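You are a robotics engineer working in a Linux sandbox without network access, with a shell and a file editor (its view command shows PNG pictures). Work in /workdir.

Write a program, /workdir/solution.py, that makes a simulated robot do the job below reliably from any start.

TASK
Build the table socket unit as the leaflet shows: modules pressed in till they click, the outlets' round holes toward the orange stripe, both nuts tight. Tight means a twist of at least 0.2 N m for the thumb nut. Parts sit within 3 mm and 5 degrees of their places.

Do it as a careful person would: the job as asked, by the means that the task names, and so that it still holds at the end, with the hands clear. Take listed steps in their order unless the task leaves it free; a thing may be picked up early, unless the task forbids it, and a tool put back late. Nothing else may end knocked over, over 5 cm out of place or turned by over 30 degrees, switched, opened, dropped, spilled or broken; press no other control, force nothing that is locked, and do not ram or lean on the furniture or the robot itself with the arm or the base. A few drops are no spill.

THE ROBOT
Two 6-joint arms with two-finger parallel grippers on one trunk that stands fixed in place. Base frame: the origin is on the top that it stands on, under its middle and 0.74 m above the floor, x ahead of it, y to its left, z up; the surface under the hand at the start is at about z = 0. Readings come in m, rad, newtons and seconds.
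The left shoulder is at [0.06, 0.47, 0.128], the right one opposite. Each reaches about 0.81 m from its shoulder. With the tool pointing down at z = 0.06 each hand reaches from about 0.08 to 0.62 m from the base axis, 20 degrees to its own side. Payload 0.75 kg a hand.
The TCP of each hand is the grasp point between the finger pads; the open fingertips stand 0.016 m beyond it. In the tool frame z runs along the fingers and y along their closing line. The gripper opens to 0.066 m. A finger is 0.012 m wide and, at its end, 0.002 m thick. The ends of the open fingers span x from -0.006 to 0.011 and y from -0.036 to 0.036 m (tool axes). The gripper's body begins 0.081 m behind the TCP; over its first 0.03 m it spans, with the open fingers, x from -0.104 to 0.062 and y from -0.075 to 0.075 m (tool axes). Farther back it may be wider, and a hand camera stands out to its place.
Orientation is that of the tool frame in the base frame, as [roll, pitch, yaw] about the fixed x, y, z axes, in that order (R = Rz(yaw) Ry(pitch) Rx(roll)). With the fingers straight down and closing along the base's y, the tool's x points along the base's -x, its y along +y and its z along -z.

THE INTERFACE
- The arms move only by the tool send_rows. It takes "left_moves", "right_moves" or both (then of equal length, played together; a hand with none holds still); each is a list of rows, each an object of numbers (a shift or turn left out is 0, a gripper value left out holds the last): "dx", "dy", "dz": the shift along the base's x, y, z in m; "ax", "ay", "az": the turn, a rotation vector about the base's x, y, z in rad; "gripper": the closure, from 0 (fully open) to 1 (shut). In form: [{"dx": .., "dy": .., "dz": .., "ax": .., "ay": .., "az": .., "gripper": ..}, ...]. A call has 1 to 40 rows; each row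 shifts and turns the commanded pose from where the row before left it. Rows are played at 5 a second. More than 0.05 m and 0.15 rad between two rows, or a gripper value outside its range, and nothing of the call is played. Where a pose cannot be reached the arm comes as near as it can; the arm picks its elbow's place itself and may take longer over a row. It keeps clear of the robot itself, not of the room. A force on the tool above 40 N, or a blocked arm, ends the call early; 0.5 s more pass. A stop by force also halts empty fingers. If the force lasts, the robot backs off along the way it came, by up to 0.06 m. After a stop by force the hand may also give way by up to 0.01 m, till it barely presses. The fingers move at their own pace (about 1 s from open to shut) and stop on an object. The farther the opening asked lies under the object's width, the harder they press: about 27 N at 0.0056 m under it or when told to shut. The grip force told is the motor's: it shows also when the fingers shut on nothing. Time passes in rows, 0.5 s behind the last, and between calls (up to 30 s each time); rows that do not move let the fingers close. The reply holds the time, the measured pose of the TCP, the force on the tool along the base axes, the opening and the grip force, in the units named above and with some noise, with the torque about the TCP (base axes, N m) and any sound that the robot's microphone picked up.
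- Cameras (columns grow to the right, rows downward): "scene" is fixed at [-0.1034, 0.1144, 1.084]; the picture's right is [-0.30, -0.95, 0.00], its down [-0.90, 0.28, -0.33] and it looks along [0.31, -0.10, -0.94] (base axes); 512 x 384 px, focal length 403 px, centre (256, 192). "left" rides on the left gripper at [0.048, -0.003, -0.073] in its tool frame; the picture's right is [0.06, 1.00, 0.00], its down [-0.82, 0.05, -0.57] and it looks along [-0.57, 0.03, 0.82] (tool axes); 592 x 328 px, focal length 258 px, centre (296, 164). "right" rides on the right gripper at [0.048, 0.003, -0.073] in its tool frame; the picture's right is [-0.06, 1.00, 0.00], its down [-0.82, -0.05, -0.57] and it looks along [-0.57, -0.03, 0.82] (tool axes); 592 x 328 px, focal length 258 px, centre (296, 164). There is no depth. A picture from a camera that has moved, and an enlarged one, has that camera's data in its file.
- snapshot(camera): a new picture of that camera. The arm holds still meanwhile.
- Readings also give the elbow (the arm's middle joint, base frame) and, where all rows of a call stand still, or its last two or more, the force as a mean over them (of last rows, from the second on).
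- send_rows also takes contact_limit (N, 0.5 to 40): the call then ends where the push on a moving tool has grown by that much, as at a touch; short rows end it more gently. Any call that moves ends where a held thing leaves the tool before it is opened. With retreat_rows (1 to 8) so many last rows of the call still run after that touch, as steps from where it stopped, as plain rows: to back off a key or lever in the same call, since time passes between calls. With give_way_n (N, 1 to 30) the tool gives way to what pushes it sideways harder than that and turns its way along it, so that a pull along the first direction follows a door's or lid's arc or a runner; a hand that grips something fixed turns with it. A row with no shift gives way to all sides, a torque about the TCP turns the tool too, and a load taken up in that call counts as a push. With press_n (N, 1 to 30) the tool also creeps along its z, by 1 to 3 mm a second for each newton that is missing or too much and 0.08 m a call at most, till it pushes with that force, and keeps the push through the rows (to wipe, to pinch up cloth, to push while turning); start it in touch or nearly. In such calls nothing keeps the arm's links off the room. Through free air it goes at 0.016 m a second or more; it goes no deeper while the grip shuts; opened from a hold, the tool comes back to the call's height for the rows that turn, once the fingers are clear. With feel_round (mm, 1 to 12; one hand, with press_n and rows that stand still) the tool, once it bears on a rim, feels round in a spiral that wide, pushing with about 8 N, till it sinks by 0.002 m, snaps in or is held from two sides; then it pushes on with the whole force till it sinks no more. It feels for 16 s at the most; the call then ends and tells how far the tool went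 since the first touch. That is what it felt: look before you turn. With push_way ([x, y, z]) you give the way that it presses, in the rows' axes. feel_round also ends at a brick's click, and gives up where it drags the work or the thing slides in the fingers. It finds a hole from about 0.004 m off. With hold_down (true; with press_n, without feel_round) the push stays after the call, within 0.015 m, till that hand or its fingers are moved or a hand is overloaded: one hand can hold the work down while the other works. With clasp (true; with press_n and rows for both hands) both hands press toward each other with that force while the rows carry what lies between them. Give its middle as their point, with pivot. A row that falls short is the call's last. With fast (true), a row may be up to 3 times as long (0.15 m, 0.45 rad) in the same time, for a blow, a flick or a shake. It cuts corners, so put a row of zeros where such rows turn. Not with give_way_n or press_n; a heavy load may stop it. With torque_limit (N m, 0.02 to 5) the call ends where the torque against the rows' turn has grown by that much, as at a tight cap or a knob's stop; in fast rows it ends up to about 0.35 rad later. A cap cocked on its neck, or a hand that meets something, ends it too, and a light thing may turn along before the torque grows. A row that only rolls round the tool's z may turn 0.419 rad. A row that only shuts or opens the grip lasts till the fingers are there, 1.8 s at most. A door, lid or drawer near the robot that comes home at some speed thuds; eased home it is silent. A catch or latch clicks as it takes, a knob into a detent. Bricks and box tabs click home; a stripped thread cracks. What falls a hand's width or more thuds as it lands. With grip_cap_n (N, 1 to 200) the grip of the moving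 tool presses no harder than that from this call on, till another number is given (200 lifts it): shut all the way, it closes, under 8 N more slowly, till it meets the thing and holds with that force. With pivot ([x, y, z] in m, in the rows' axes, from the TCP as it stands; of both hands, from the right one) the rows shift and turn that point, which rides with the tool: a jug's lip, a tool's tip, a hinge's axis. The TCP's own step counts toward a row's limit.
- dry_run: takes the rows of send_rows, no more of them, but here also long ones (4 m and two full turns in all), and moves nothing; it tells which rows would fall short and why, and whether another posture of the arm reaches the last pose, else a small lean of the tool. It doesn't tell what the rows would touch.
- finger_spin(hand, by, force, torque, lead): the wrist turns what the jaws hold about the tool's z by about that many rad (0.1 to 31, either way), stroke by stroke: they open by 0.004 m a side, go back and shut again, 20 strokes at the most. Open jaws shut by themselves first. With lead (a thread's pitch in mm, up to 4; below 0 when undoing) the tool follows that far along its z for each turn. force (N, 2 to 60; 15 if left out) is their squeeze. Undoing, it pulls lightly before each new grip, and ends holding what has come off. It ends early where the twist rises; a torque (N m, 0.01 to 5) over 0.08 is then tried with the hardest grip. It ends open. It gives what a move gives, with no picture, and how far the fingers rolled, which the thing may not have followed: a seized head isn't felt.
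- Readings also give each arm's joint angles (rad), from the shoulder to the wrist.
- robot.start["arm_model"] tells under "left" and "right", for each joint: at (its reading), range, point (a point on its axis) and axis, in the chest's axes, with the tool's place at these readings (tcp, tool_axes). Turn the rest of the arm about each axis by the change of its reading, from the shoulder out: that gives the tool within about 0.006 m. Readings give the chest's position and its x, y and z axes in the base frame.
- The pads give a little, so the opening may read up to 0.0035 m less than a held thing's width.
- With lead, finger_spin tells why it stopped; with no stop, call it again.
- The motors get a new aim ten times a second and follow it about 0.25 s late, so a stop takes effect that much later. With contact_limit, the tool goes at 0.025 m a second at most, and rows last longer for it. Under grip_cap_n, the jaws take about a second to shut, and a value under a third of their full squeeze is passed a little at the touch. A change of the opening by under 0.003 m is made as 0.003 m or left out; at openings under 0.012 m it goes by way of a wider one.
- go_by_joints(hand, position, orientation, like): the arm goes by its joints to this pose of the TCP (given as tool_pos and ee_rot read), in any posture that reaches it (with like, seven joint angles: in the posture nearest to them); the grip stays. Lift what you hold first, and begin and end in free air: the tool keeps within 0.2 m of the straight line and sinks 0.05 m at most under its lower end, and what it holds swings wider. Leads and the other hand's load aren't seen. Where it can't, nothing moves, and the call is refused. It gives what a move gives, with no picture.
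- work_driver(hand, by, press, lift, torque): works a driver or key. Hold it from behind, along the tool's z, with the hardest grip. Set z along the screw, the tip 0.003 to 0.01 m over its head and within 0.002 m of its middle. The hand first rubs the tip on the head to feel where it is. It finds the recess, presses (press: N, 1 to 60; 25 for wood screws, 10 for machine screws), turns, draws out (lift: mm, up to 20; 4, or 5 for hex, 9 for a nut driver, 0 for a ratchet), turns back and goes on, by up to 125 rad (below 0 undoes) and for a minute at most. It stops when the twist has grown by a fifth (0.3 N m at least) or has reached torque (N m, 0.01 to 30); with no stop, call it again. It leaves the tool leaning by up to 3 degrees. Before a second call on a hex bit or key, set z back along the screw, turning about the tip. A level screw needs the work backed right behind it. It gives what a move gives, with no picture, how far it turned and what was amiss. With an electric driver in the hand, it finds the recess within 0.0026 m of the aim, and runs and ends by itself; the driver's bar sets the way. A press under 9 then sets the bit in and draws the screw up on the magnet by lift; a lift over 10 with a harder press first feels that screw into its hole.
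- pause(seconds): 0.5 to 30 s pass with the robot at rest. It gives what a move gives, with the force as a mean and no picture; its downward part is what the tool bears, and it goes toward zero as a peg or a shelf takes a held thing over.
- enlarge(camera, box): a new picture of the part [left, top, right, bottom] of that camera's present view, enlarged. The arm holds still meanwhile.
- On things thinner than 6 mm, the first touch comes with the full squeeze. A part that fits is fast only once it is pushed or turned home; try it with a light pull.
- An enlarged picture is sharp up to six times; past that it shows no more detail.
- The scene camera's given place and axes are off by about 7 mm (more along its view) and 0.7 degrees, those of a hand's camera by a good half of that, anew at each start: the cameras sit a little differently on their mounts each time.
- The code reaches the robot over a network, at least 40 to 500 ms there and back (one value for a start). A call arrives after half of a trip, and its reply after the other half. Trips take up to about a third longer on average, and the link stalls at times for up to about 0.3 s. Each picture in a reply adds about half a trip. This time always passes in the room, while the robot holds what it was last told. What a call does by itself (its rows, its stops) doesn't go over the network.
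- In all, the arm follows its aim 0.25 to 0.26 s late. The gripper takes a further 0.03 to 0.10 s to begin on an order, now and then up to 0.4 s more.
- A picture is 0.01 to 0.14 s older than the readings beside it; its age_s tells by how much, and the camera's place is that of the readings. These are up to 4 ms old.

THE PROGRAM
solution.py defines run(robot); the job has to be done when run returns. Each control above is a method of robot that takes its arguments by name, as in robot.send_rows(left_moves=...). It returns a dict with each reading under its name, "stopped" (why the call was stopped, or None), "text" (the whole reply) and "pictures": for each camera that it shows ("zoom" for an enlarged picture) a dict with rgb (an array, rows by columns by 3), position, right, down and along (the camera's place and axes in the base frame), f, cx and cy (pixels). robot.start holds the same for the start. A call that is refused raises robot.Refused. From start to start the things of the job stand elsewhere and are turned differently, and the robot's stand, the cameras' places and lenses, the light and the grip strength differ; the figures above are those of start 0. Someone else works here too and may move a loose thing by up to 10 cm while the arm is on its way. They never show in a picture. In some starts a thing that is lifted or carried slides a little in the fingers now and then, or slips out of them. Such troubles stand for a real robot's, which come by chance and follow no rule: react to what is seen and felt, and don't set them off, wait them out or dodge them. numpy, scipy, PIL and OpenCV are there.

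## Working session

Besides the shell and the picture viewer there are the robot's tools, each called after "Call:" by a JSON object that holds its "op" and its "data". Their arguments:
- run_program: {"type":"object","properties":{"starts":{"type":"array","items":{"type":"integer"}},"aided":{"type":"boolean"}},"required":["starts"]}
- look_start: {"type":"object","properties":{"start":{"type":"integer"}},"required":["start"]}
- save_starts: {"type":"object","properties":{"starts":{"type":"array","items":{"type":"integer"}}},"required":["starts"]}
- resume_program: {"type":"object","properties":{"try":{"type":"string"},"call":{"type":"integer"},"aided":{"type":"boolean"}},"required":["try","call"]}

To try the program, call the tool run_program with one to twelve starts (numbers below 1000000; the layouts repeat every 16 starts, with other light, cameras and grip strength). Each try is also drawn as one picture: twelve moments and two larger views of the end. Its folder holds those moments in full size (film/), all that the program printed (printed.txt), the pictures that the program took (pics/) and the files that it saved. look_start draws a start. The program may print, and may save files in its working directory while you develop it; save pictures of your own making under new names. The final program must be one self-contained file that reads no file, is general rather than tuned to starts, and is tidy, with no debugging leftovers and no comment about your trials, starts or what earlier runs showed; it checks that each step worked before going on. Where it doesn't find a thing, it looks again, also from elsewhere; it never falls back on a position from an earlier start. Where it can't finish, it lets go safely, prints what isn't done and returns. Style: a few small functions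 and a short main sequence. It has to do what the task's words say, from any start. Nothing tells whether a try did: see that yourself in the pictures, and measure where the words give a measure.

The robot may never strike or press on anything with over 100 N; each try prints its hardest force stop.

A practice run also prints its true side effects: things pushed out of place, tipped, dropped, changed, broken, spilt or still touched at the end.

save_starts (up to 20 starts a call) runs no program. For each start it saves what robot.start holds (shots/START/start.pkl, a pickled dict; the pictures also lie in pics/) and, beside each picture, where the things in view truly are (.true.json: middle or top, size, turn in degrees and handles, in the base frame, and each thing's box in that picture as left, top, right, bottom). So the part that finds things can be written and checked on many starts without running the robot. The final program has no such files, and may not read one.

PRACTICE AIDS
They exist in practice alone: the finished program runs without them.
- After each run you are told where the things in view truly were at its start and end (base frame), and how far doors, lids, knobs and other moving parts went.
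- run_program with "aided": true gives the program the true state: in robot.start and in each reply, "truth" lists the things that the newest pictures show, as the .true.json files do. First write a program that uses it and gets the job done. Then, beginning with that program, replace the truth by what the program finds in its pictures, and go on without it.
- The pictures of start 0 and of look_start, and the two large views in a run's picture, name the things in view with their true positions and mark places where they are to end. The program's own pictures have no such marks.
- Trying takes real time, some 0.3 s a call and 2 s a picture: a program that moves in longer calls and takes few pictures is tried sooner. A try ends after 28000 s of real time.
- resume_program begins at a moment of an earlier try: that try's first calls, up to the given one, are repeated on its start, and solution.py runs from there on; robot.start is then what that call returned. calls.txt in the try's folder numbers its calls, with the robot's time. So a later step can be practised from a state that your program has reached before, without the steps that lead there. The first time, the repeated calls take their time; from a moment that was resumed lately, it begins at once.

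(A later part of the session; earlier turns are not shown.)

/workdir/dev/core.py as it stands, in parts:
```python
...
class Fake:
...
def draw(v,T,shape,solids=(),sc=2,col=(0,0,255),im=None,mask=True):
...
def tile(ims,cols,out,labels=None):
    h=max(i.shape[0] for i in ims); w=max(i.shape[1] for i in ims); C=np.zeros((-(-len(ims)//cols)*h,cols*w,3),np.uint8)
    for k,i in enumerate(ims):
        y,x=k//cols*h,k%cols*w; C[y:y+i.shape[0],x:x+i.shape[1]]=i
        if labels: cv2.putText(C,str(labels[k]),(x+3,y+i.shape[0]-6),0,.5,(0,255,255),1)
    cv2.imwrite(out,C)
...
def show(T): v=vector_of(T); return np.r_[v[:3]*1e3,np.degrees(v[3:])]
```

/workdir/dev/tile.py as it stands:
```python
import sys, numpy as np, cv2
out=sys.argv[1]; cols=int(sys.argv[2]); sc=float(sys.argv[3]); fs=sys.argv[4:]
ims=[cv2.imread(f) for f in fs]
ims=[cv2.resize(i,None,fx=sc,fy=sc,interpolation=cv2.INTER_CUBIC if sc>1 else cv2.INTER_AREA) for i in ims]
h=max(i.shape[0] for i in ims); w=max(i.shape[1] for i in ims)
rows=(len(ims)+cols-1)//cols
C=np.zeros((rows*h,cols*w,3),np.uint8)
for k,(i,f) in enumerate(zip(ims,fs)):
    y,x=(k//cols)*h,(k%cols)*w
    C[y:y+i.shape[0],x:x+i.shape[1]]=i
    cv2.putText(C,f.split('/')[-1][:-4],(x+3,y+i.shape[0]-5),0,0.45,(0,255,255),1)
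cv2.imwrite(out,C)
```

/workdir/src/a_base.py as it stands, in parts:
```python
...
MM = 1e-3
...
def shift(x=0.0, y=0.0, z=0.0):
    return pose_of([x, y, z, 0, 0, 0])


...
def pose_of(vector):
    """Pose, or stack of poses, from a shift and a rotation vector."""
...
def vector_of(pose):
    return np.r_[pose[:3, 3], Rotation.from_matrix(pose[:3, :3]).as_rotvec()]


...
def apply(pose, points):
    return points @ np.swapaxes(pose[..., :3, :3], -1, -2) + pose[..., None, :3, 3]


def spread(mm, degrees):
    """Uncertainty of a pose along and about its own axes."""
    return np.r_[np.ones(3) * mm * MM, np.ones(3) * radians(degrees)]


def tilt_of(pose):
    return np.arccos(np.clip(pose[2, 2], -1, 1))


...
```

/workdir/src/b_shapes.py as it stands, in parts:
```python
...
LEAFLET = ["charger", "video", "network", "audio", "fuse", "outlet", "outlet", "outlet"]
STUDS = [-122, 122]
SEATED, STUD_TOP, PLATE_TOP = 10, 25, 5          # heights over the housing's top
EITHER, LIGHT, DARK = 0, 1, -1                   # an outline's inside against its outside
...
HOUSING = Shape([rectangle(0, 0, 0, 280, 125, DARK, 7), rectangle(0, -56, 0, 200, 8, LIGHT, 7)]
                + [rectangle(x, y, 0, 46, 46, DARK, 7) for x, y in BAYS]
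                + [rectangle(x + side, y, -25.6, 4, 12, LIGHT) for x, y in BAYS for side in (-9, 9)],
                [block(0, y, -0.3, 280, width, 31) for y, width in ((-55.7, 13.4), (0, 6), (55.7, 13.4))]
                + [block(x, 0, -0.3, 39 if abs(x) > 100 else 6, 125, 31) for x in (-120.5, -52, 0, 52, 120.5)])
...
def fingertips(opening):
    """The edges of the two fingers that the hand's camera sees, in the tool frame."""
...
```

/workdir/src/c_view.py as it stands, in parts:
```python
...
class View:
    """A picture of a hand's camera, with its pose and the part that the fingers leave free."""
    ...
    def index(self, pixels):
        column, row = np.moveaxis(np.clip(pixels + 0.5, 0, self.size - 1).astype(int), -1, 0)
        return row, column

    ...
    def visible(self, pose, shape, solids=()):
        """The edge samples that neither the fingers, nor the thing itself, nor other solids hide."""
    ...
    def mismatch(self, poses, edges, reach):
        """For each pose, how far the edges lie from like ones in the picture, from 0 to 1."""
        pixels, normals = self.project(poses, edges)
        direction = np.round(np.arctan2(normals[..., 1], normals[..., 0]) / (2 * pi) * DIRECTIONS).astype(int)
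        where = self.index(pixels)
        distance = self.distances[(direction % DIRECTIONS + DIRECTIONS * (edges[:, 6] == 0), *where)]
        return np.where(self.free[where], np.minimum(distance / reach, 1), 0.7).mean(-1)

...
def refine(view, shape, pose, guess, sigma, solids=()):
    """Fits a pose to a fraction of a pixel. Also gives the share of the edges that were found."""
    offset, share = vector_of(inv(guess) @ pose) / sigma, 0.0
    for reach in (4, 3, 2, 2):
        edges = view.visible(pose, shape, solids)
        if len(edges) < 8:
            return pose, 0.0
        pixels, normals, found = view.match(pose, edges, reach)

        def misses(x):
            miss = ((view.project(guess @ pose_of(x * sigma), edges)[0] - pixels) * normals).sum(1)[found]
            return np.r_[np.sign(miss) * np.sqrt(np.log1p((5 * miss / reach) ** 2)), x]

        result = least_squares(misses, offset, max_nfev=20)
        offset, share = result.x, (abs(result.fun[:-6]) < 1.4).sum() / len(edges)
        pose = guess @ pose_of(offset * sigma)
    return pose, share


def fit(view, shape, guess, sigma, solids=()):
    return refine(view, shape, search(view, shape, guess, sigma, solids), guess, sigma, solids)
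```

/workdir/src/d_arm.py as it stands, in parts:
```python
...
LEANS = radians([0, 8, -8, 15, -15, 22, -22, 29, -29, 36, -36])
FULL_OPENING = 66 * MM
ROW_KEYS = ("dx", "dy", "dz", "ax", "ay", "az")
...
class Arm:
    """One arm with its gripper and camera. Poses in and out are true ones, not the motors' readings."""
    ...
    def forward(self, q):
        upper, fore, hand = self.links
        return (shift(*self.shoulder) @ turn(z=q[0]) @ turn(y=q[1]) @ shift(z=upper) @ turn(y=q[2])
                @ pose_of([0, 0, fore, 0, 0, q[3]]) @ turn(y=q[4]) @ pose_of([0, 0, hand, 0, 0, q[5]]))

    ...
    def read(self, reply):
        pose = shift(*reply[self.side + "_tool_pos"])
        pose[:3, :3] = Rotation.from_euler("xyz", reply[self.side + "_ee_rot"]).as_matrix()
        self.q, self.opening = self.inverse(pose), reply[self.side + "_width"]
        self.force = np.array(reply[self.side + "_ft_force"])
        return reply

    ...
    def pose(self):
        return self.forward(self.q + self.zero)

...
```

Call:
{"op": "run_program", "data": {"starts": [32,33,35,36,38,39,41,45], "aided": true}}

```text
start 32: the program ran to its end; ended at 110 s after 64 calls; force stops 0; side effects: none; picture: runs/011_start32/film.png
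truly, at the start (base frame, m): socket housing middle [0.212, -0.028, 0.038], turned -90.0 degrees; face plate middle [0.373, -0.028, 0.03], turned -90.0 degrees; fuse module middle [0.35, -0.365, 0.027], turned 158.0 degrees; outlet module middle [0.197, 0.269, 0.027], turned -39.0 degrees; outlet module middle [0.275, -0.238, 0.027], turned -98.0 degrees; outlet module middle [0.217, 0.353, 0.024], turned -162.0 degrees; charger module middle [0.132, -0.287, 0.025], turned 176.0 degrees; video module middle [0.318, 0.31, 0.027], turned 109.0 degrees; network module middle [0.323, 0.183, 0.027], turned -136.0 degrees; audio module middle [0.244, -0.384, 0.027], turned 99.0 degrees; thumb nut middle [0.131, 0.259, 0.014], turned 167.0 degrees; thumb nut middle [0.439, -0.274, 0.018], turned -166.0 degrees
truly, at the end (base frame, m): socket housing middle [0.212, -0.028, 0.038], turned -90.0 degrees; face plate middle [0.373, -0.028, 0.03], turned -90.0 degrees; fuse module middle [0.35, -0.365, 0.027], turned 158.0 degrees; outlet module middle [0.197, 0.269, 0.027], turned -39.0 degrees; outlet module middle [0.275, -0.238, 0.027], turned -98.0 degrees; outlet module middle [0.217, 0.353, 0.024], turned -162.0 degrees; charger module middle [0.132, -0.287, 0.025], turned 176.0 degrees; video module middle [0.318, 0.31, 0.027], turned 109.0 degrees; network module middle [0.323, 0.183, 0.027], turned -136.0 degrees; audio module middle [0.244, -0.384, 0.027], turned 99.0 degrees; thumb nut middle [0.131, 0.259, 0.014], turned 167.0 degrees; thumb nut middle [0.439, -0.274, 0.018], turned -166.0 degrees; socket kit board middle [0.29, -0.028, 0.009], turned -90.0 degrees
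30 shots

start 33: the program ran to its end; ended at 115 s after 64 calls; force stops 0; side effects: none; picture: runs/011_start33/film.png
truly, at the start (base frame, m): socket housing middle [0.262, 0.022, 0.038], turned -90.0 degrees; face plate middle [0.423, 0.022, 0.03], turned -90.0 degrees; fuse module middle [0.22, -0.251, 0.027], turned -9.0 degrees; outlet module middle [0.252, 0.215, 0.027], turned 115.0 degrees; outlet module middle [0.325, -0.188, 0.027], turned -98.0 degrees; outlet module middle [0.432, 0.32, 0.027], turned 67.0 degrees; charger module middle [0.449, -0.305, 0.027], turned 69.0 degrees; video module middle [0.278, 0.401, 0.025], turned -75.0 degrees; network module middle [0.325, 0.232, 0.027], turned -104.0 degrees; audio module middle [0.332, -0.298, 0.027], turned 113.0 degrees; thumb nut middle [0.345, 0.367, 0.018], turned 105.0 degrees; thumb nut middle [0.468, -0.201, 0.018], turned 53.0 degrees; socket kit board middle [0.34, 0.022, 0.009], turned -90.0 degrees; socket unit leaflet middle [0.616, 0.045, 0.133], turned -89.0 degrees
truly, at the end (base frame, m): socket housing middle [0.262, 0.022, 0.038], turned -90.0 degrees; face plate middle [0.423, 0.022, 0.03], turned -90.0 degrees; fuse module middle [0.22, -0.251, 0.027], turned -9.0 degrees; outlet module middle [0.252, 0.215, 0.027], turned 115.0 degrees; outlet module middle [0.325, -0.188, 0.027], turned -98.0 degrees; outlet module middle [0.432, 0.32, 0.027], turned 67.0 degrees; charger module middle [0.449, -0.305, 0.027], turned 69.0 degrees; video module middle [0.278, 0.401, 0.025], turned -75.0 degrees; network module middle [0.325, 0.232, 0.027], turned -104.0 degrees; audio module middle [0.332, -0.298, 0.027], turned 113.0 degrees; thumb nut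 middle [0.345, 0.367, 0.018], turned 105.0 degrees; thumb nut middle [0.468, -0.201, 0.018], turned 53.0 degrees; socket kit board middle [0.34, 0.022, 0.009], turned -90.0 degrees
30 shots

start 35: the program ran to its end; ended at 130 s after 64 calls; force stops 0; side effects: none; picture: runs/011_start35/film.png
truly, at the start (base frame, m): socket housing middle [0.191, 0.014, 0.036], turned -83.0 degrees; face plate middle [0.423, 0.022, 0.03], turned -90.0 degrees; fuse module middle [0.309, -0.338, 0.027], turned -14.0 degrees; outlet module middle [0.438, 0.316, 0.027], turned 74.0 degrees; outlet module middle [0.41, -0.173, 0.027], turned 178.0 degrees; outlet module middle [0.32, 0.383, 0.027], turned 136.0 degrees; charger module middle [0.174, -0.24, 0.023], turned -94.0 degrees; video module middle [0.249, 0.302, 0.027], turned -90.0 degrees; network module middle [0.31, 0.224, 0.027], turned -77.0 degrees; audio module middle [0.319, -0.25, 0.027], turned 131.0 degrees; thumb nut middle [0.499, 0.286, 0.014], turned 26.0 degrees; thumb nut middle [0.442, -0.23, 0.018], turned 2.0 degrees; socket kit board middle [0.34, 0.022, 0.009], turned -90.0 degrees; socket unit leaflet middle [0.615, 0.029, 0.133], turned -89.0 degrees
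truly, at the end (base frame, m): socket housing middle [0.191, 0.014, 0.036], turned -83.0 degrees; face plate middle [0.423, 0.022, 0.03], turned -90.0 degrees; fuse module middle [0.309, -0.338, 0.027], turned -14.0 degrees; outlet module middle [0.438, 0.316, 0.027], turned 74.0 degrees; outlet module middle [0.41, -0.173, 0.027], turned 178.0 degrees; outlet module middle [0.32, 0.383, 0.027], turned 136.0 degrees; charger module middle [0.174, -0.24, 0.023], turned -94.0 degrees; video module middle [0.249, 0.302, 0.027], turned -90.0 degrees; network module middle [0.31, 0.224, 0.027], turned -77.0 degrees; audio module middle [0.319, -0.25, 0.027], turned 131.0 degrees; thumb nut middle [0.499, 0.286, 0.014], turned 26.0 degrees; thumb nut middle [0.442, -0.23, 0.018], turned 2.0 degrees; socket kit board middle [0.34, 0.022, 0.009], turned -90.0 degrees
30 shots

start 36: the program ran to its end; ended at 119 s after 64 calls; force stops 0; side effects: none; picture: runs/011_start36/film.png
truly, at the start (base frame, m): socket housing middle [0.22, 0.022, 0.038], turned -77.0 degrees; face plate middle [0.423, 0.022, 0.03], turned -90.0 degrees; fuse module middle [0.181, -0.257, 0.025], turned 31.0 degrees; outlet module middle [0.237, 0.406, 0.024], turned -81.0 degrees; outlet module middle [0.45, -0.162, 0.027], turned -20.0 degrees; outlet module middle [0.333, 0.385, 0.027], turned 0.0 degrees; charger module middle [0.194, -0.331, 0.027], turned -130.0 degrees; video module middle [0.196, 0.329, 0.027], turned 23.0 degrees; network module middle [0.408, 0.22, 0.027], turned -171.0 degrees; audio module middle [0.271, -0.365, 0.023], turned -96.0 degrees; thumb nut middle [0.445, 0.333, 0.018], turned 89.0 degrees; thumb nut middle [0.428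, -0.329, 0.018], turned 150.0 degrees; socket kit board middle [0.34, 0.022, 0.009], turned -90.0 degrees; socket unit leaflet middle [0.607, -0.032, 0.133], turned -91.0 degrees
truly, at the end (base frame, m): socket housing middle [0.22, 0.022, 0.038], turned -77.0 degrees; face plate middle [0.423, 0.022, 0.03], turned -90.0 degrees; fuse module middle [0.181, -0.257, 0.025], turned 31.0 degrees; outlet module middle [0.237, 0.406, 0.024], turned -81.0 degrees; outlet module middle [0.45, -0.162, 0.027], turned -20.0 degrees; outlet module middle [0.333, 0.385, 0.027], turned 0.0 degrees; charger module middle [0.194, -0.331, 0.027], turned -130.0 degrees; video module middle [0.196, 0.329, 0.027], turned 23.0 degrees; network module middle [0.408, 0.22, 0.027], turned -171.0 degrees; audio module middle [0.271, -0.365, 0.023], turned -96.0 degrees; thumb nut middle [0.445, 0.333, 0.018], turned 89.0 degrees; thumb nut middle [0.428, -0.329, 0.018], turned 150.0 degrees; socket kit board middle [0.34, 0.022, 0.009], turned -90.0 degrees
30 shots

start 38: the program ran to its end; ended at 111 s after 64 calls; force stops 0; side effects: none; picture: runs/011_start38/film.png
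truly, at the start (base frame, m): socket housing middle [0.196, -0.057, 0.036], turned -97.0 degrees; face plate middle [0.425, -0.091, 0.03], turned -90.0 degrees; fuse module middle [0.273, -0.376, 0.027], turned -162.0 degrees; outlet module middle [0.323, 0.22, 0.027], turned 10.0 degrees; outlet module middle [0.35, -0.275, 0.027], turned -131.0 degrees; outlet module middle [0.416, 0.207, 0.027], turned 162.0 degrees; charger module middle [0.35, -0.416, 0.027], turned 169.0 degrees; video module middle [0.199, 0.227, 0.027], turned 161.0 degrees; network module middle [0.328, 0.119, 0.027], turned -104.0 degrees; audio module middle [0.273, -0.457, 0.027], turned 75.0 degrees; thumb nut middle [0.394, 0.266, 0.018], turned -93.0 degrees; thumb nut middle [0.254, -0.278, 0.018], turned 178.0 degrees; socket kit board middle [0.342, -0.091, 0.009], turned -90.0 degrees
truly, at the end (base frame, m): socket housing middle [0.196, -0.057, 0.036], turned -97.0 degrees; face plate middle [0.425, -0.091, 0.03], turned -90.0 degrees; fuse module middle [0.273, -0.376, 0.027], turned -162.0 degrees; outlet module middle [0.323, 0.22, 0.027], turned 10.0 degrees; outlet module middle [0.35, -0.275, 0.027], turned -131.0 degrees; outlet module middle [0.416, 0.207, 0.027], turned 162.0 degrees; charger module middle [0.35, -0.416, 0.027], turned 169.0 degrees; video module middle [0.199, 0.227, 0.027], turned 161.0 degrees; network module middle [0.328, 0.119, 0.027], turned -104.0 degrees; audio module middle [0.273, -0.457, 0.027], turned 75.0 degrees; thumb nut middle [0.394, 0.266, 0.018], turned -93.0 degrees; thumb nut middle [0.254, -0.278, 0.018], turned 178.0 degrees; socket kit board middle [0.342, -0.091, 0.009], turned -90.0 degrees; socket unit leaflet middle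 [0.619, -0.081, 0.133], turned -89.0 degrees
30 shots

start 39: the program ran to its end; ended at 112 s after 64 calls; force stops 0; side effects: none; picture: runs/011_start39/film.png
truly, at the start (base frame, m): socket housing middle [0.191, 0.018, 0.036], turned -77.0 degrees; face plate middle [0.423, 0.022, 0.03], turned -90.0 degrees; fuse module middle [0.204, -0.342, 0.027], turned 48.0 degrees; outlet module middle [0.21, 0.302, 0.027], turned 159.0 degrees; outlet module middle [0.392, -0.192, 0.027], turned 93.0 degrees; outlet module middle [0.298, 0.345, 0.027], turned -10.0 degrees; charger module middle [0.298, -0.268, 0.027], turned -30.0 degrees; video module middle [0.375, 0.406, 0.024], turned -142.0 degrees; network module middle [0.365, 0.228, 0.027], turned 12.0 degrees; audio module middle [0.469, -0.237, 0.027], turned 88.0 degrees; thumb nut middle [0.468, 0.242, 0.018], turned -180.0 degrees; thumb nut middle [0.202, -0.228, 0.018], turned -144.0 degrees; socket kit board middle [0.34, 0.022, 0.009], turned -90.0 degrees; socket unit leaflet middle [0.611, 0.065, 0.133], turned -89.0 degrees
truly, at the end (base frame, m): socket housing middle [0.191, 0.018, 0.036], turned -77.0 degrees; face plate middle [0.423, 0.022, 0.03], turned -90.0 degrees; fuse module middle [0.204, -0.342, 0.027], turned 48.0 degrees; outlet module middle [0.21, 0.302, 0.027], turned 159.0 degrees; outlet module middle [0.392, -0.192, 0.027], turned 93.0 degrees; outlet module middle [0.298, 0.345, 0.027], turned -10.0 degrees; charger module middle [0.298, -0.268, 0.027], turned -30.0 degrees; video module middle [0.375, 0.406, 0.024], turned -142.0 degrees; network module middle [0.365, 0.228, 0.027], turned 12.0 degrees; audio module middle [0.469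, -0.237, 0.027], turned 88.0 degrees; thumb nut middle [0.468, 0.242, 0.018], turned -180.0 degrees; thumb nut middle [0.202, -0.228, 0.018], turned -144.0 degrees; socket kit board middle [0.34, 0.022, 0.009], turned -90.0 degrees
30 shots

start 41: the program ran to its end; ended at 116 s after 64 calls; force stops 0; side effects: none; picture: runs/011_start41/film.png
truly, at the start (base frame, m): socket housing middle [0.262, -0.078, 0.038], turned -90.0 degrees; face plate middle [0.423, -0.078, 0.03], turned -90.0 degrees; fuse module middle [0.181, -0.373, 0.025], turned 128.0 degrees; outlet module middle [0.233, 0.181, 0.027], turned 131.0 degrees; outlet module middle [0.325, -0.288, 0.027], turned -98.0 degrees; outlet module middle [0.268, 0.269, 0.027], turned -133.0 degrees; charger module middle [0.317, -0.408, 0.027], turned -50.0 degrees; video module middle [0.173, 0.275, 0.023], turned 1.0 degrees; network module middle [0.354, 0.125, 0.027], turned -25.0 degrees; audio module middle [0.391, -0.443, 0.027], turned 20.0 degrees; thumb nut middle [0.294, 0.1, 0.018], turned 3.0 degrees; thumb nut middle [0.5, -0.332, 0.014], turned -170.0 degrees; socket kit board middle [0.34, -0.078, 0.009], turned -90.0 degrees
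truly, at the end (base frame, m): socket housing middle [0.262, -0.078, 0.038], turned -90.0 degrees; face plate middle [0.423, -0.078, 0.03], turned -90.0 degrees; fuse module middle [0.181, -0.373, 0.025], turned 128.0 degrees; outlet module middle [0.233, 0.181, 0.027], turned 131.0 degrees; outlet module middle [0.325, -0.288, 0.027], turned -98.0 degrees; outlet module middle [0.268, 0.269, 0.027], turned -133.0 degrees; charger module middle [0.317, -0.408, 0.027], turned -50.0 degrees; video module middle [0.173, 0.275, 0.023], turned 1.0 degrees; network module middle [0.354, 0.125, 0.027], turned -25.0 degrees; audio module middle [0.391, -0.443, 0.027], turned 20.0 degrees; thumb nut middle [0.294, 0.1, 0.018], turned 3.0 degrees; thumb nut middle [0.5, -0.332, 0.014], turned -170.0 degrees; socket kit board middle [0.34, -0.078, 0.009], turned -90.0 degrees; socket unit leaflet middle [0.61, -0.085, 0.133], turned -92.0 degrees
strain left [ 0.27 -0.03  0.16] [-1.18  1.13  0.12 -0.    2.    1.2 ] 3.36
30 shots

start 45: the program ran to its end; ended at 116 s after 64 calls; force stops 0; side effects: none; picture: runs/011_start45/film.png
truly, at the start (base frame, m): socket housing middle [0.19, 0.097, 0.036], turned -77.0 degrees; face plate middle [0.423, 0.022, 0.03], turned -90.0 degrees; fuse module middle [0.239, -0.329, 0.027], turned 163.0 degrees; outlet module middle [0.418, 0.34, 0.027], turned 3.0 degrees; outlet module middle [0.335, -0.18, 0.027], turned -132.0 degrees; outlet module middle [0.32, 0.404, 0.024], turned 119.0 degrees; charger module middle [0.178, -0.203, 0.025], turned -134.0 degrees; video module middle [0.217, 0.289, 0.027], turned -2.0 degrees; network module middle [0.325, 0.232, 0.027], turned -104.0 degrees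; audio module middle [0.481, -0.251, 0.027], turned -117.0 degrees; thumb nut middle [0.248, 0.384, 0.018], turned 75.0 degrees; socket kit board middle [0.34, 0.022, 0.009], turned -90.0 degrees; socket unit leaflet middle [0.617, 0.031, 0.133], turned -90.0 degrees
truly, at the end (base frame, m): socket housing middle [0.19, 0.097, 0.036], turned -77.0 degrees; face plate middle [0.423, 0.022, 0.03], turned -90.0 degrees; fuse module middle [0.239, -0.329, 0.027], turned 163.0 degrees; outlet module middle [0.418, 0.34, 0.027], turned 3.0 degrees; outlet module middle [0.335, -0.18, 0.027], turned -132.0 degrees; outlet module middle [0.32, 0.404, 0.024], turned 119.0 degrees; charger module middle [0.178, -0.203, 0.025], turned -134.0 degrees; video module middle [0.217, 0.289, 0.027], turned -2.0 degrees; network module middle [0.325, 0.232, 0.027], turned -104.0 degrees; audio module middle [0.481, -0.251, 0.027], turned -117.0 degrees; thumb nut middle [0.248, 0.384, 0.018], turned 75.0 degrees; thumb nut middle [0.414, -0.26, 0.018], turned 68.0 degrees; socket kit board middle [0.34, 0.022, 0.009], turned -90.0 degrees
strain right [0.19 0.05 0.16] [ 1.32  1.04  0.29 -0.    1.91 -1.2 ] 1.15
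30 shots
```

```bash
cd /workdir; python dev/tile.py dev/a.png 3 1 runs/011_start*/pics/*zoom.png
```

```text
(no output)
```

View /workdir/dev/a.png

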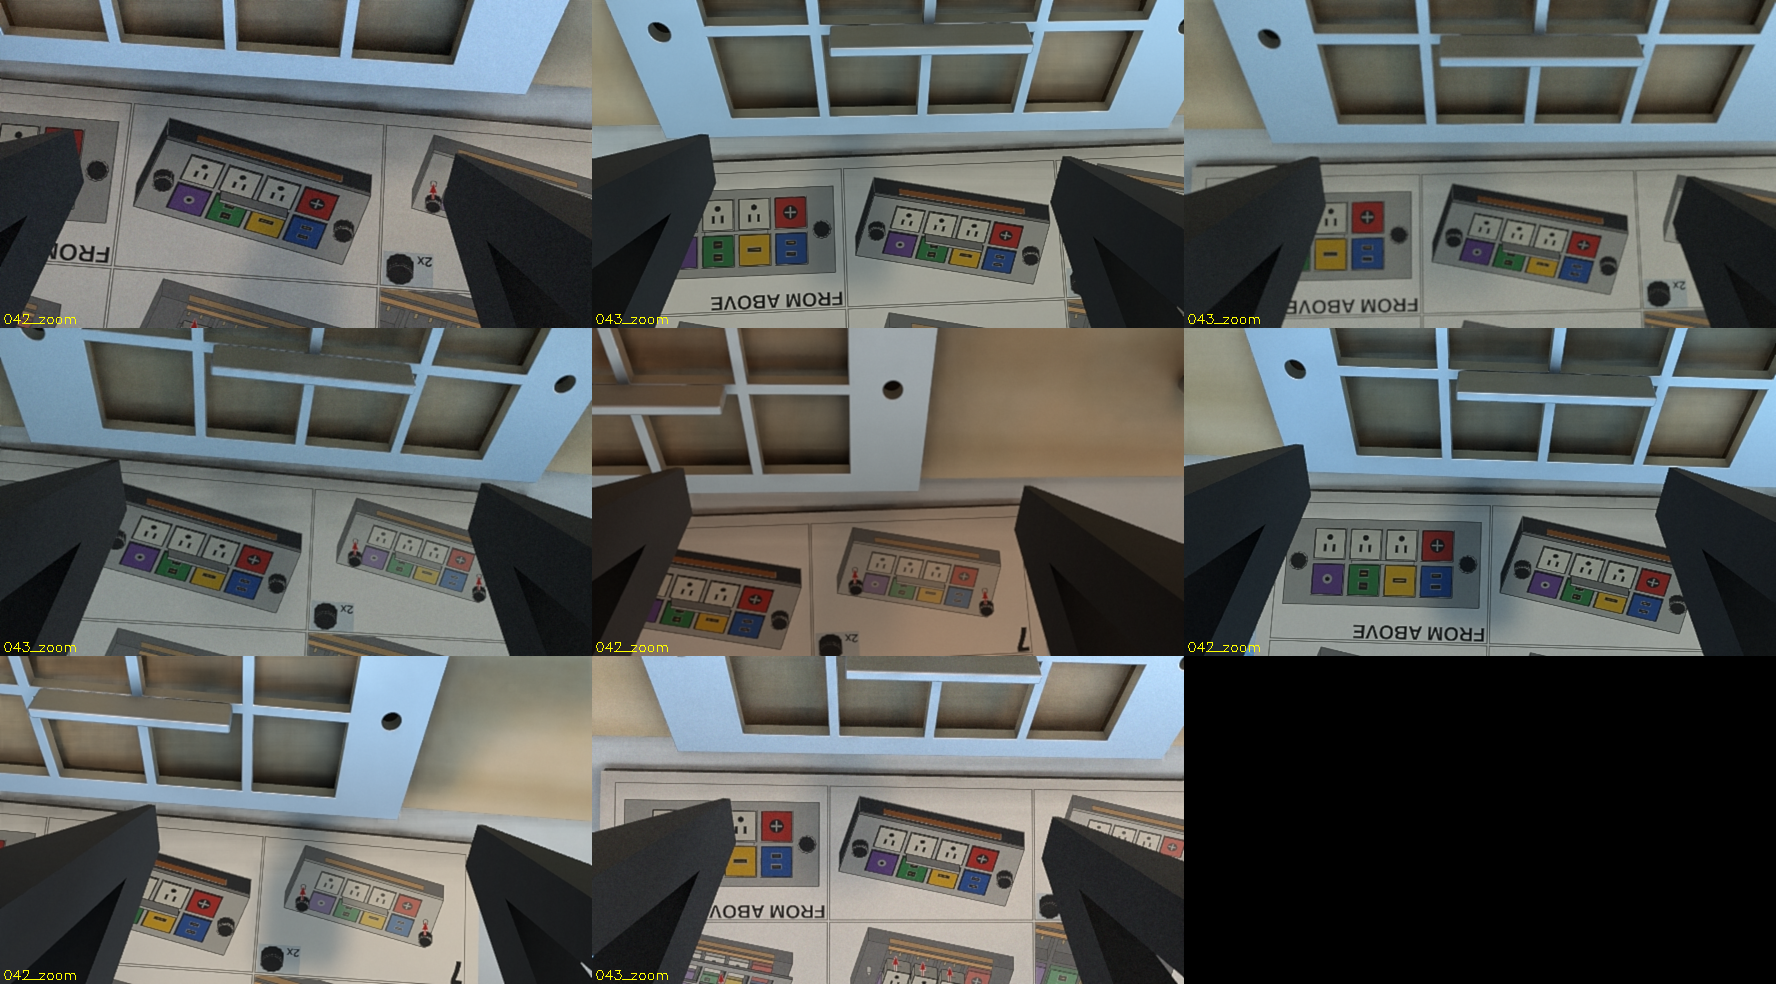

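```bash
cd /workdir && python - <<'EOF'
p='src/c_view.py'; s=open(p).read()
s=s.replace('''    """Fits a pose to a fraction of a pixel. Also gives the share of the edges that were found."""''','''    """Fits a pose to a fraction of a pixel. Its score is about the share of the edges that were found."""''')
s=s.replace("(abs(result.fun[:-6]) < 1.4).sum() / len(edges)","(abs(result.fun[:-6]) < 1.4).sum() / (len(edges) + 0.05 * len(shape.edges))").replace('offset, share','offset, score').replace('return pose, share','return pose, score')
s+='''
def best_fit(view, shape, guesses, sigma, solids=()):
    return max((fit(view, shape, guess, sigma, solids) for guess in guesses), key=lambda found: found[1])


def scan(view, shape, height, count=6):
    """The likeliest level poses, anywhere in the work area, of a large flat shape."""
    edges = shape.edges[abs(shape.edges[:, 2]) < MM][::3]
    grid = np.mgrid[0.1:0.5:0.012, -0.24:0.25:0.012, height:1:1, 0:1, 0:1, 0:2 * pi:0.12].reshape(6, -1).T
    cost = np.concatenate([view.mismatch(pose_of(part), edges, 8) for part in np.array_split(grid, 40)])
    poses = []
    for _ in range(count):
        best = grid[cost.argmin()]
        cost[norm((grid - best) / [0.03, 0.03, 1, 1, 1, 0.3], axis=1) < 1] = 1
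        poses.append(pose_of(best))
    return poses

'''
open(p,'w').write(s)
EOF
cat >> dev/core.py <<'EOF'
def load(d):
    D=pickle.load(open(d+'/data.pkl','rb')); arms={h:Arm(Fake(D['start']),h) for h in ('left','right')}
    for s in D['shots']: s['pic']=dict(s['pic'],rgb=cv2.imdecode(s['pic']['rgb'],1))
    return D,arms
def view(arms,s,mask=True):
    a=arms[s['side']]; a.q=s['q']; a.opening=s['opening']
    return View(s['pic'],a.pose@a.mount,a.pose,a.opening if mask else None)
EOF
cat > dev/t4.py <<'EOF'
exec(open('/workdir/dev/core.py').read())
import time
ims=[];lab=[]
for d in sorted(glob.glob('runs/011_*')):
    D,arms=load(d)
    H=[t for t in D['truth'] if 'housing' in t['name']][0]
    for h in arms:
        S=[s for s in D['shots'] if s['side']==h]
        v=view(arms,S[0],False); a=arms[h]
        T,sc=fit(v,fingertips(a.opening),a.pose,spread(3,.3)); a.mount=inv(T)@v.camera
        v=view(arms,S[3]); t0=time.time()
        g=scan(v,HOUSING,.04); t1=time.time()
        r=[fit(v,HOUSING,x,spread(8,3)) for x in g]; T,s=max(r,key=lambda f:f[1])
        print(d[-2:],h,show(inv(v.tool)@v.camera@inv(a.mount))[:3].round(1),round(sc,2),show(T),H['centre'],H['yaw'],np.array([x[1] for x in r]),round(t1-t0,1),round(time.time()-t1,1))
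        ims.append(draw(v,T,HOUSING,sc=1)); lab.append(d[-2:]+h)
tile(ims,4,'dev/a.png',lab)
EOF
python dev/t4.py
```

```text
32 left [ 0.  0. -0.] 0.76 [230.22 -19.61  45.3    3.67  -0.93 -90.11] [0.212, -0.028, 0.038] -90.0 [0.94 0.86 0.34 0.39 0.66 0.71] 0.8 0.6
32 right [-0.  0. -0.] 0.81 [228.46 -35.89  45.29   0.72  -3.33 -89.84] [0.212, -0.028, 0.038] -90.0 [0.91 0.82 0.4  0.4  0.44 0.34] 0.8 0.7
33 left [ 0.  0. -0.] 0.88 [263.13  22.59  49.65  -1.25  -0.44 -86.65] [0.262, 0.022, 0.038] -90.0 [0.45 0.44 0.78 0.73 0.48 0.49] 0.8 0.7
33 right [ 0. -0.  0.] 0.79 [277.01  15.08  45.97   0.69  -1.62 -94.88] [0.262, 0.022, 0.038] -90.0 [0.45 0.46 0.55 0.78 0.72 0.38] 0.8 0.7
35 left [-0.  0.  0.] 0.87 [424.78  35.34  21.09   0.6    0.76  92.44] [0.191, 0.014, 0.036] -83.0 [0.46 0.47 0.29 0.45 0.4  0.35] 0.8 0.7
35 right [0. 0. 0.] 0.64 [416.77  -7.62  10.09  -4.38   1.91 -92.75] [0.191, 0.014, 0.036] -83.0 [0.4  0.45 0.38 0.44 0.45 0.38] 0.8 0.7
36 left [0. 0. 0.] 0.83 [417.11  -2.57  24.96  -1.95   1.66  87.28] [0.22, 0.022, 0.038] -77.0 [0.49 0.44 0.43 0.38 0.33 0.37] 0.8 0.7
36 right [-0. -0.  0.] 0.77 [219.41  25.47  50.02   0.17   2.   -79.47] [0.22, 0.022, 0.038] -77.0 [0.91 0.5  0.39 0.44 0.65 0.84] 0.8 0.7
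38 left [0. 0. 0.] 0.78 [208.17 -77.99  52.69   3.52  -7.7  -94.34] [0.196, -0.057, 0.036] -97.0 [0.4  0.22 0.93 0.78 0.41 0.34] 0.8 0.6
38 right [-0. -0.  0.] 0.87 [192.27 -46.35  47.     4.36  -1.16 -98.05] [0.196, -0.057, 0.036] -97.0 [0.45 0.94 0.41 0.83 0.39 0.44] 0.8 0.7
39 left [0. 0. 0.] 0.68 [206.5   31.84  41.84   7.6   -4.36 -75.09] [0.191, 0.018, 0.036] -77.0 [0.42 0.5  0.94 0.84 0.42 0.44] 0.8 0.7
39 right [ 0. -0. -0.] 0.85 [195.15   3.96  42.24  -6.24  -2.44 104.98] [0.191, 0.018, 0.036] -77.0 [0.45 0.45 0.37 0.84 0.37 0.37] 0.8 0.7
41 left [ 0. -0. -0.] 0.85 [269.96 -80.11  48.8    1.57  -1.6  -91.23] [0.262, -0.078, 0.038] -90.0 [0.79 0.76 0.3  0.4  0.34 0.57] 0.9 0.7
41 right [ 0. -0.  0.] 0.88 [ 267.96 -129.76   47.57    1.45   -1.77  -92.2 ] [0.262, -0.078, 0.038] -90.0 [0.44 0.42 0.48 0.47 0.27 0.67] 0.8 0.8
45 left [-0. -0.  0.] 0.88 [172.84  99.23  48.06  -1.46   0.4  103.49] [0.19, 0.097, 0.036] -77.0 [0.49 0.31 0.47 0.32 0.79 0.31] 0.9 0.8
45 right [ 0.  0. -0.] 0.73 [208.55  88.85  39.86   3.72  -7.66 -79.21] [0.19, 0.097, 0.036] -77.0 [0.45 0.44 0.9  0.45 0.45 0.35] 0.9 0.8
```

View /workdir/dev/a.png

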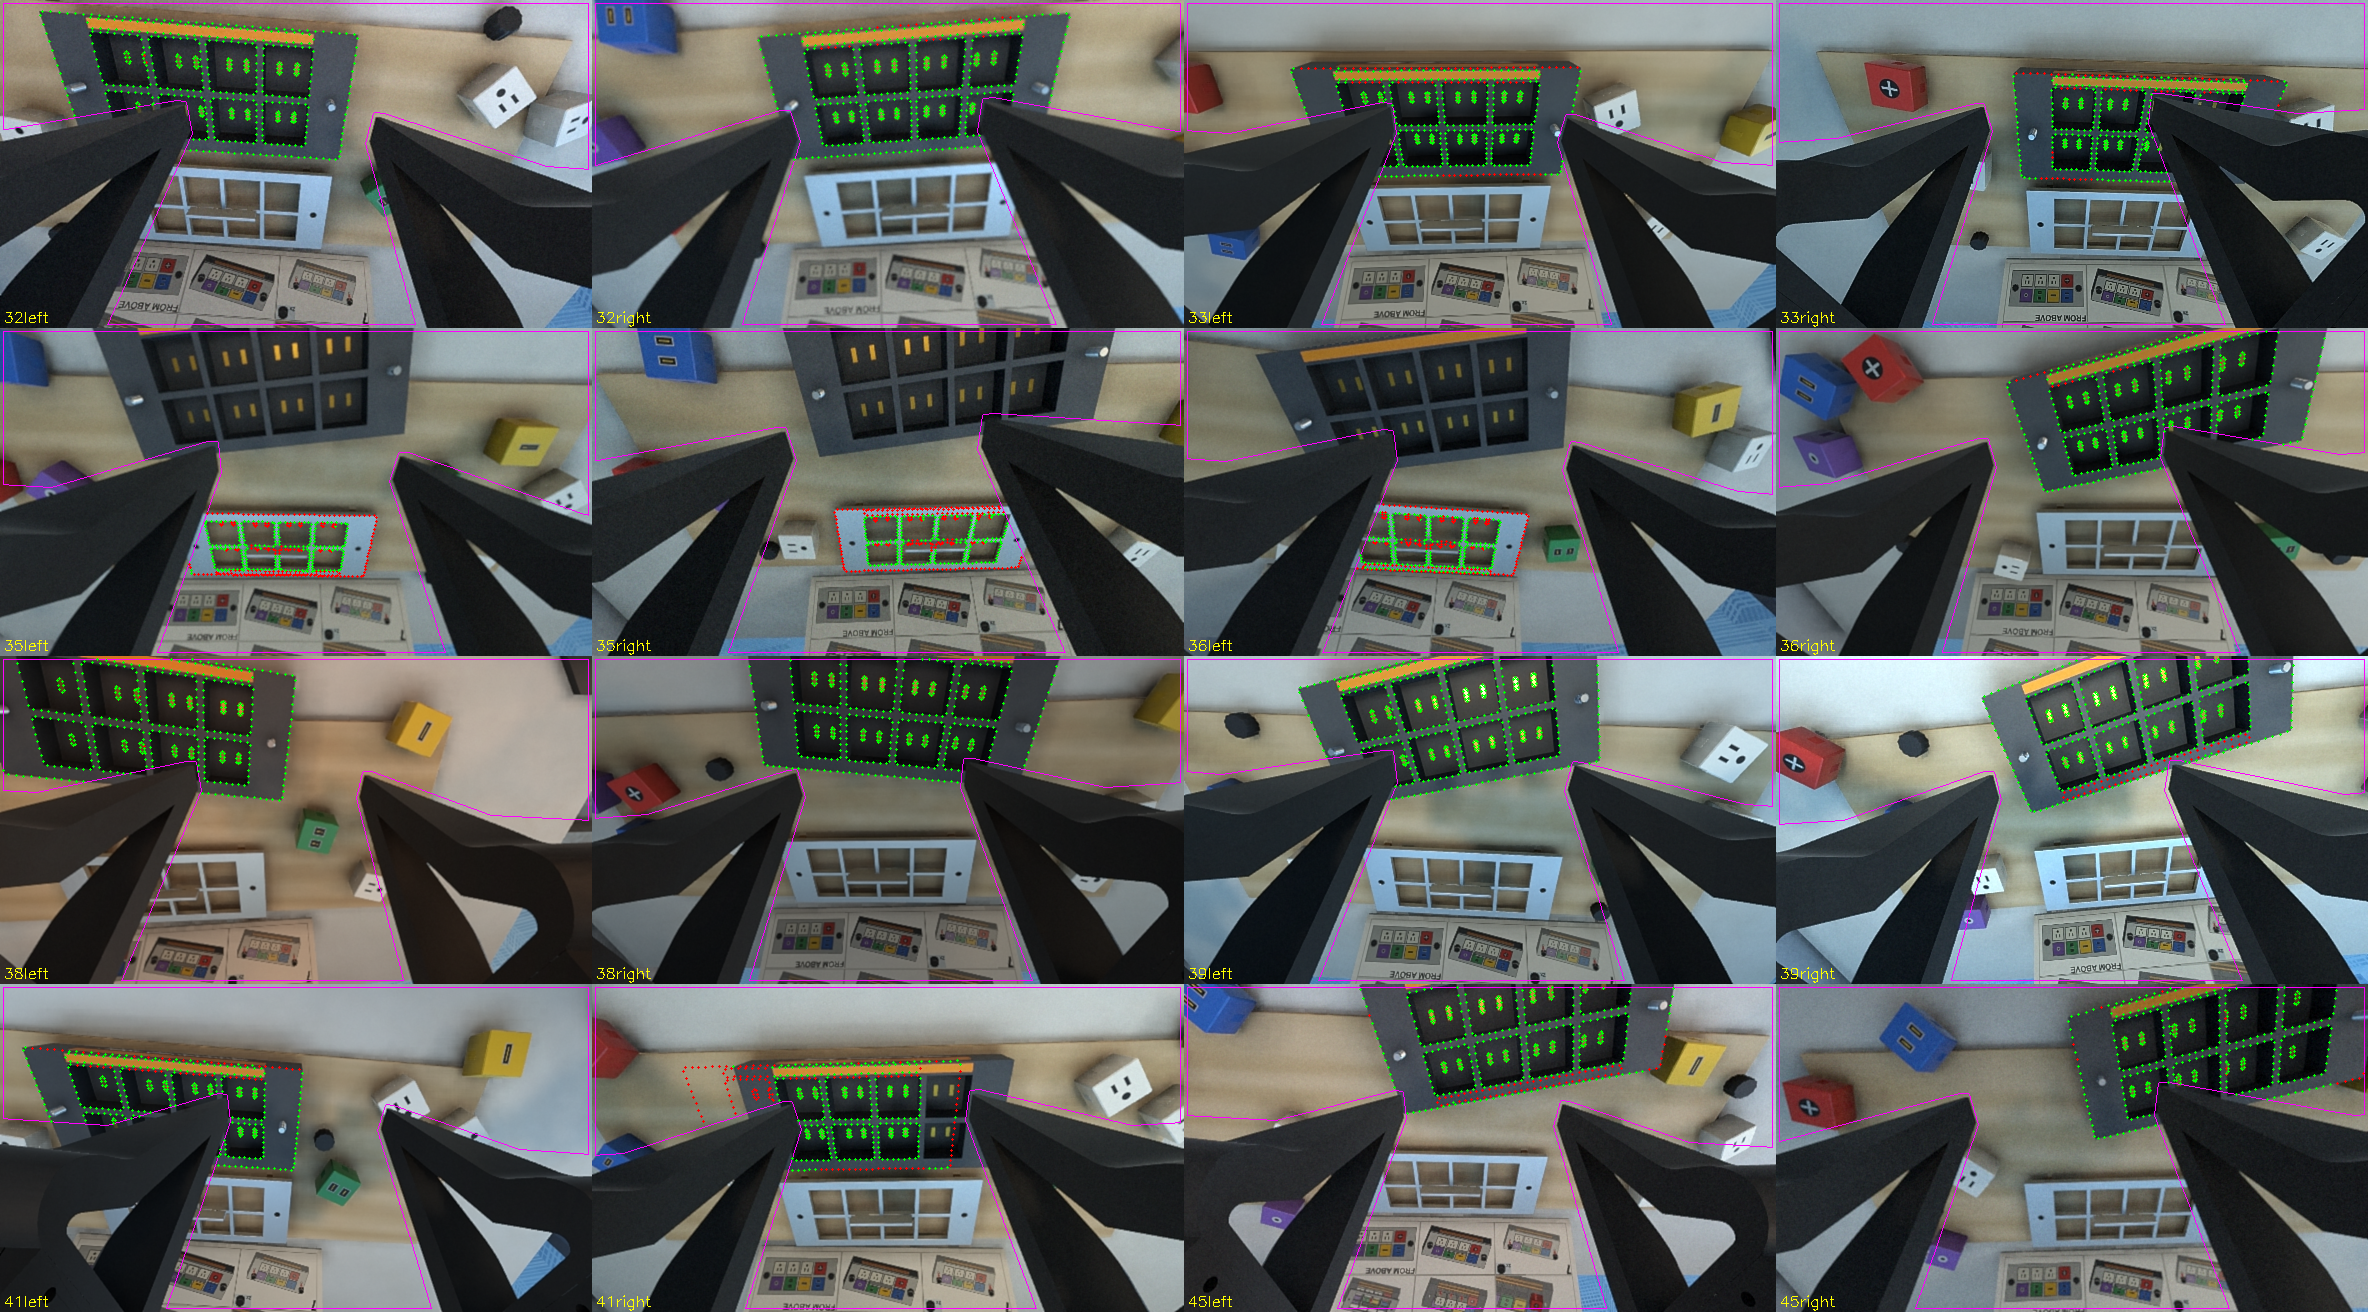

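```bash
cd /workdir && python - <<'EOF'
p='src/c_view.py'; s=open(p).read()
a=s.index('def scan(')
s=s[:a]+'''def fit_grid(view, shape, guess, solids=()):
    """Fits the housing or the plate, and makes sure that it is neither a bay off nor the wrong way round."""
    sigma = spread(10, 4)
    pose, _ = fit(view, shape, guess, sigma, solids)
    others = [pose @ pose_of([x, y, 0, 0, 0, a]) for x, y, a in product((0, -PITCH, PITCH), (0, -PITCH, PITCH), (0, pi))]
    others.sort(key=lambda other: view.mismatch(other, view.visible(other, shape, solids), 3))
    return max((refine(view, shape, other, other, sigma, solids) for other in [pose] + others[:4]),
               key=lambda found: found[1])


def scan(view, shape, height):
    """Level poses of a large flat shape anywhere in the work area, the likeliest first."""
    edges = shape.edges[abs(shape.edges[:, 2]) < MM][::3]
    grid = np.mgrid[0.1:0.53:0.012, -0.24:0.25:0.012, height:1:1, 0:1, 0:1, 0:2 * pi:0.12].reshape(6, -1).T
    reach = 0.01 * view.focal / apply(inv(view.camera), grid[:, :3])[:, 2:].clip(0.1)
    parts = np.array_split(np.arange(len(grid)), 40)
    cost = np.concatenate([view.mismatch(pose_of(grid[part]), edges, reach[part]) for part in parts])
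    for _ in range(12):
        best = grid[cost.argmin()]
        cost[norm((grid - best) / [0.04, 0.04, 1, 1, 1, 0.3], axis=1) < 1] = 1
        yield pose_of(best)

'''
s=s.replace("return np.where(self.free[where], np.minimum(distance / reach, 1), 0.7).mean(-1)","return (np.where(self.free[where], np.minimum(distance / reach, 1), 0.7).sum(-1) + 1) / (len(edges) + 1)")
open(p,'w').write(s)
p='src/b_shapes.py'; s=open(p).read()
s=s.replace('STUDS = [-122, 122]','STUDS = [-122, 122]\nPITCH = 52 * MM')
open(p,'w').write(s)
EOF
cat > src/e_calib.py <<'EOF'

def calibrate(sightings, housing):
    """Finds the joints' zeros and the cameras' aim from views of the housing; gives the housing's pose.

    A sighting is an arm, its joint readings and the housing's pose in the frame of its camera.
    """
    arms = list(dict.fromkeys(arm for arm, _, _ in sightings))
    sigma = np.r_[radians([1, 1.5, 1.5, 3, 3, 3]), spread(0.4, 0.4)]
    tips = shift(z=FINGERTIP)

    def unpack(x):
        return {arm: (own[:6], tips @ pose_of(own[6:]) @ inv(tips) @ arm.rough_mount)
                for arm, own in zip(arms, x[6:].reshape(-1, 12) * sigma)}

    def misses(x):
        models, pose = unpack(x), housing @ pose_of(x[:6] * spread(10, 3))
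        errors = [vector_of(inv(pose) @ arm.forward(q + models[arm][0]) @ models[arm][1] @ seen) / spread(0.7, 0.25)
                  for arm, q, seen in sightings]
        return np.r_[np.ravel(errors), x[6:]]

    x = least_squares(misses, np.zeros(6 + 12 * len(arms)), loss="soft_l1", f_scale=2).x
    for arm, model in unpack(x).items():
        arm.zero, arm.mount = model
    calibrate.res = misses(x)
    return housing @ pose_of(x[:6] * spread(10, 3))

EOF
sed -i 's/^FULL_OPENING = 66 \* MM/FULL_OPENING, FINGERTIP = 66 * MM, 16 * MM/' src/d_arm.py
cat >> dev/core.py <<'EOF'
def prep(d,verbose=False):
    D,arms=load(d); sight=[]; H=None
    for h in arms:
        S=[s for s in D['shots'] if s['side']==h]
        v=view(arms,S[0],False); a=arms[h]
        T,sc=fit(v,fingertips(a.opening),a.pose,spread(3,.3)); a.rough_mount=a.mount=inv(T)@v.camera
        v=view(arms,S[3]); n=0
        for g in ([] if H is None else [H])+list(scan(v,HOUSING,.04)):
            T,sc=fit_grid(v,HOUSING,g); n+=1
            if sc>.7: break
        log=[n,round(sc,2)]
        sight.append((a,a.q,inv(v.camera)@T)); H=calibrate(sight,T)
        for s in S[4:9]:
            v=view(arms,s); T,sc=fit_grid(v,HOUSING,H); log.append((round(norm(show(inv(H)@T)[:3])),round(sc,2)))
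            sight.append((a,a.q,inv(v.camera)@T)); H=calibrate(sight,H)
        if verbose: print('  ',h,str(log).replace('np.float64',''))
    return D,arms,H
EOF
cat > dev/t5.py <<'EOF'
exec(open('/workdir/dev/core.py').read())
import time
for d in sorted(glob.glob('runs/011_*')):
    t0=time.time(); D,arms,H=prep(d,True)
    t=[t for t in D['truth'] if 'housing' in t['name']][0]
    c=(H@shift(z=-.0035))[:3,3]
    r=calibrate.res[:72].reshape(-1,6)*np.r_[[.7]*3,[.25]*3]
    print(d[-2:],'err',(c-t['centre'])*1e3,'yaw',round(np.degrees(np.arctan2(H[1,0],H[0,0]))-t['yaw'],1),'tilt',round(np.degrees(tilt_of(H)),1),t['tilt'],'rms',np.sqrt((r**2).mean(0)),[np.degrees(a.zero).round(1) for a in arms.values()],round(time.time()-t0))
    pickle.dump(({h:(a.zero,a.mount) for h,a in arms.items()},H),open(d+'/cal.pkl','wb'))
EOF
python dev/t5.py
```

```text
   left [1, (0.94), (6, (0.91)), (7, (0.87)), (7, (0.93)), (2, (0.91)), (1, (0.9))]
   right [1, (0.92), (3, (0.88)), (4, (0.84)), (7, (0.92)), (3, (0.92)), (1, (0.89))]
32 err [ 4.87 -0.38  5.28] yaw -0.1 tilt 0.2 0 rms [0.37 0.44 0.34 0.07 0.09 0.03] [array([ 1.1, -0.4,  0.8, -2.8, -1.5,  0.9]), array([-0.8, -0.4,  0.3,  1.9, -1. , -0.3])] 9
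   left [1, (0.78), (5, (0.92)), (8, (0.84)), (7, (0.93)), (2, (0.88)), (1, (0.93))]
   right [1, (0.78), (2, (0.89)), (3, (0.82)), (6, (0.93)), (3, (0.91)), (1, (0.91))]
33 err [-1.03  1.09  6.08] yaw -0.2 tilt 0.2 0 rms [0.42 0.48 0.24 0.1  0.09 0.05] [array([-0.5,  0. ,  0.4,  1.9,  0.1,  3.1]), array([ 0.2,  0. , -0.5,  0.3,  0.7, -4.4])] 9
   left [3, (0.94), (2, (0.92)), (4, (0.86)), (7, (0.92)), (3, (0.93)), (1, (0.89))]
   right [1, (0.93), (0, (0.9)), (4, (0.91)), (5, (0.93)), (2, (0.92)), (1, (0.92))]
35 err [1.99 0.32 4.56] yaw 0.5 tilt 4.1 5 rms [0.48 0.37 0.32 0.12 0.1  0.11] [array([-0.3,  0.3, -0. ,  1.2, -0.8,  1.9]), array([ 1.7,  0.7, -0.1, -3.1, -3. , -2.3])] 9
   left [2, (0.94), (4, (0.91)), (5, (0.88)), (6, (0.93)), (3, (0.91)), (1, (0.9))]
   right [1, (0.91), (1, (0.91)), (5, (0.9)), (6, (0.93)), (2, (0.92)), (1, (0.93))]
36 err [-5.78  0.94  4.82] yaw 0.2 tilt 0.4 0 rms [0.44 0.4  0.33 0.1  0.08 0.05] [array([-0.5,  0.4, -0.2,  1.4,  1.9, -3.4]), array([ 1.3,  0.3,  0.1, -2.2,  0.2, -1.6])] 9
   left [1, (0.93), (9, (0.92)), (5, (0.88)), (6, (0.88)), (3, (0.9)), (1, (0.9))]
   right [1, (0.94), (1, (0.91)), (4, (0.91)), (6, (0.9)), (3, (0.92)), (0, (0.92))]
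38 err [-9.74 -0.54  4.96] yaw 0.6 tilt 3.6 4 rms [0.41 0.38 0.2  0.04 0.11 0.05] [array([ 0.7,  0.3,  0.1, -1.5,  3.3,  1.9]), array([ 0.8, -0.2,  0.8, -1.4,  0.9, -0.8])] 9
   left [1, (0.94), (5, (0.93)), (4, (0.91)), (4, (0.92)), (3, (0.92)), (1, (0.91))]
   right [1, (0.94), (1, (0.92)), (3, (0.93)), (6, (0.92)), (2, (0.93)), (1, (0.93))]
39 err [ 5.63 -0.65  7.58] yaw 0.2 tilt 5.9 6 rms [0.43 0.35 0.2  0.08 0.09 0.03] [array([ 0.8, -0.6,  0.3, -2.2, -1.7,  2.3]), array([ 0.4, -0.4,  0.1, -0.3, -2.2,  1.9])] 9
   left [1, (0.8), (2, (0.91)), (7, (0.81)), (6, (0.92)), (2, (0.91)), (1, (0.92))]
   right [1, (0.83), (3, (0.88)), (5, (0.78)), (6, (0.93)), (2, (0.92)), (1, (0.91))]
41 err [ 0.17 -0.93  6.97] yaw -0.3 tilt 0.2 0 rms [0.38 0.37 0.26 0.08 0.1  0.06] [array([ 0.3, -0.2,  0.2, -1. , -0. , -0.8]), array([-0.6, -0.6,  0.4,  0.9,  0.5, -2.2])] 9
   left [1, (0.91), (6, (0.9)), (5, (0.89)), (7, (0.89)), (3, (0.91)), (0, (0.92))]
   right [1, (0.9), (1, (0.91)), (5, (0.9)), (5, (0.91)), (3, (0.92)), (1, (0.9))]
45 err [1.38 2.1  5.6 ] yaw -0.6 tilt 5.4 6 rms [0.42 0.37 0.24 0.13 0.08 0.06] [array([-2.2,  0.5, -0.2,  5.8, -1.1, -0.5]), array([-0.7, -0.2,  0.3,  2.2, -1. , -2.3])] 10
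```

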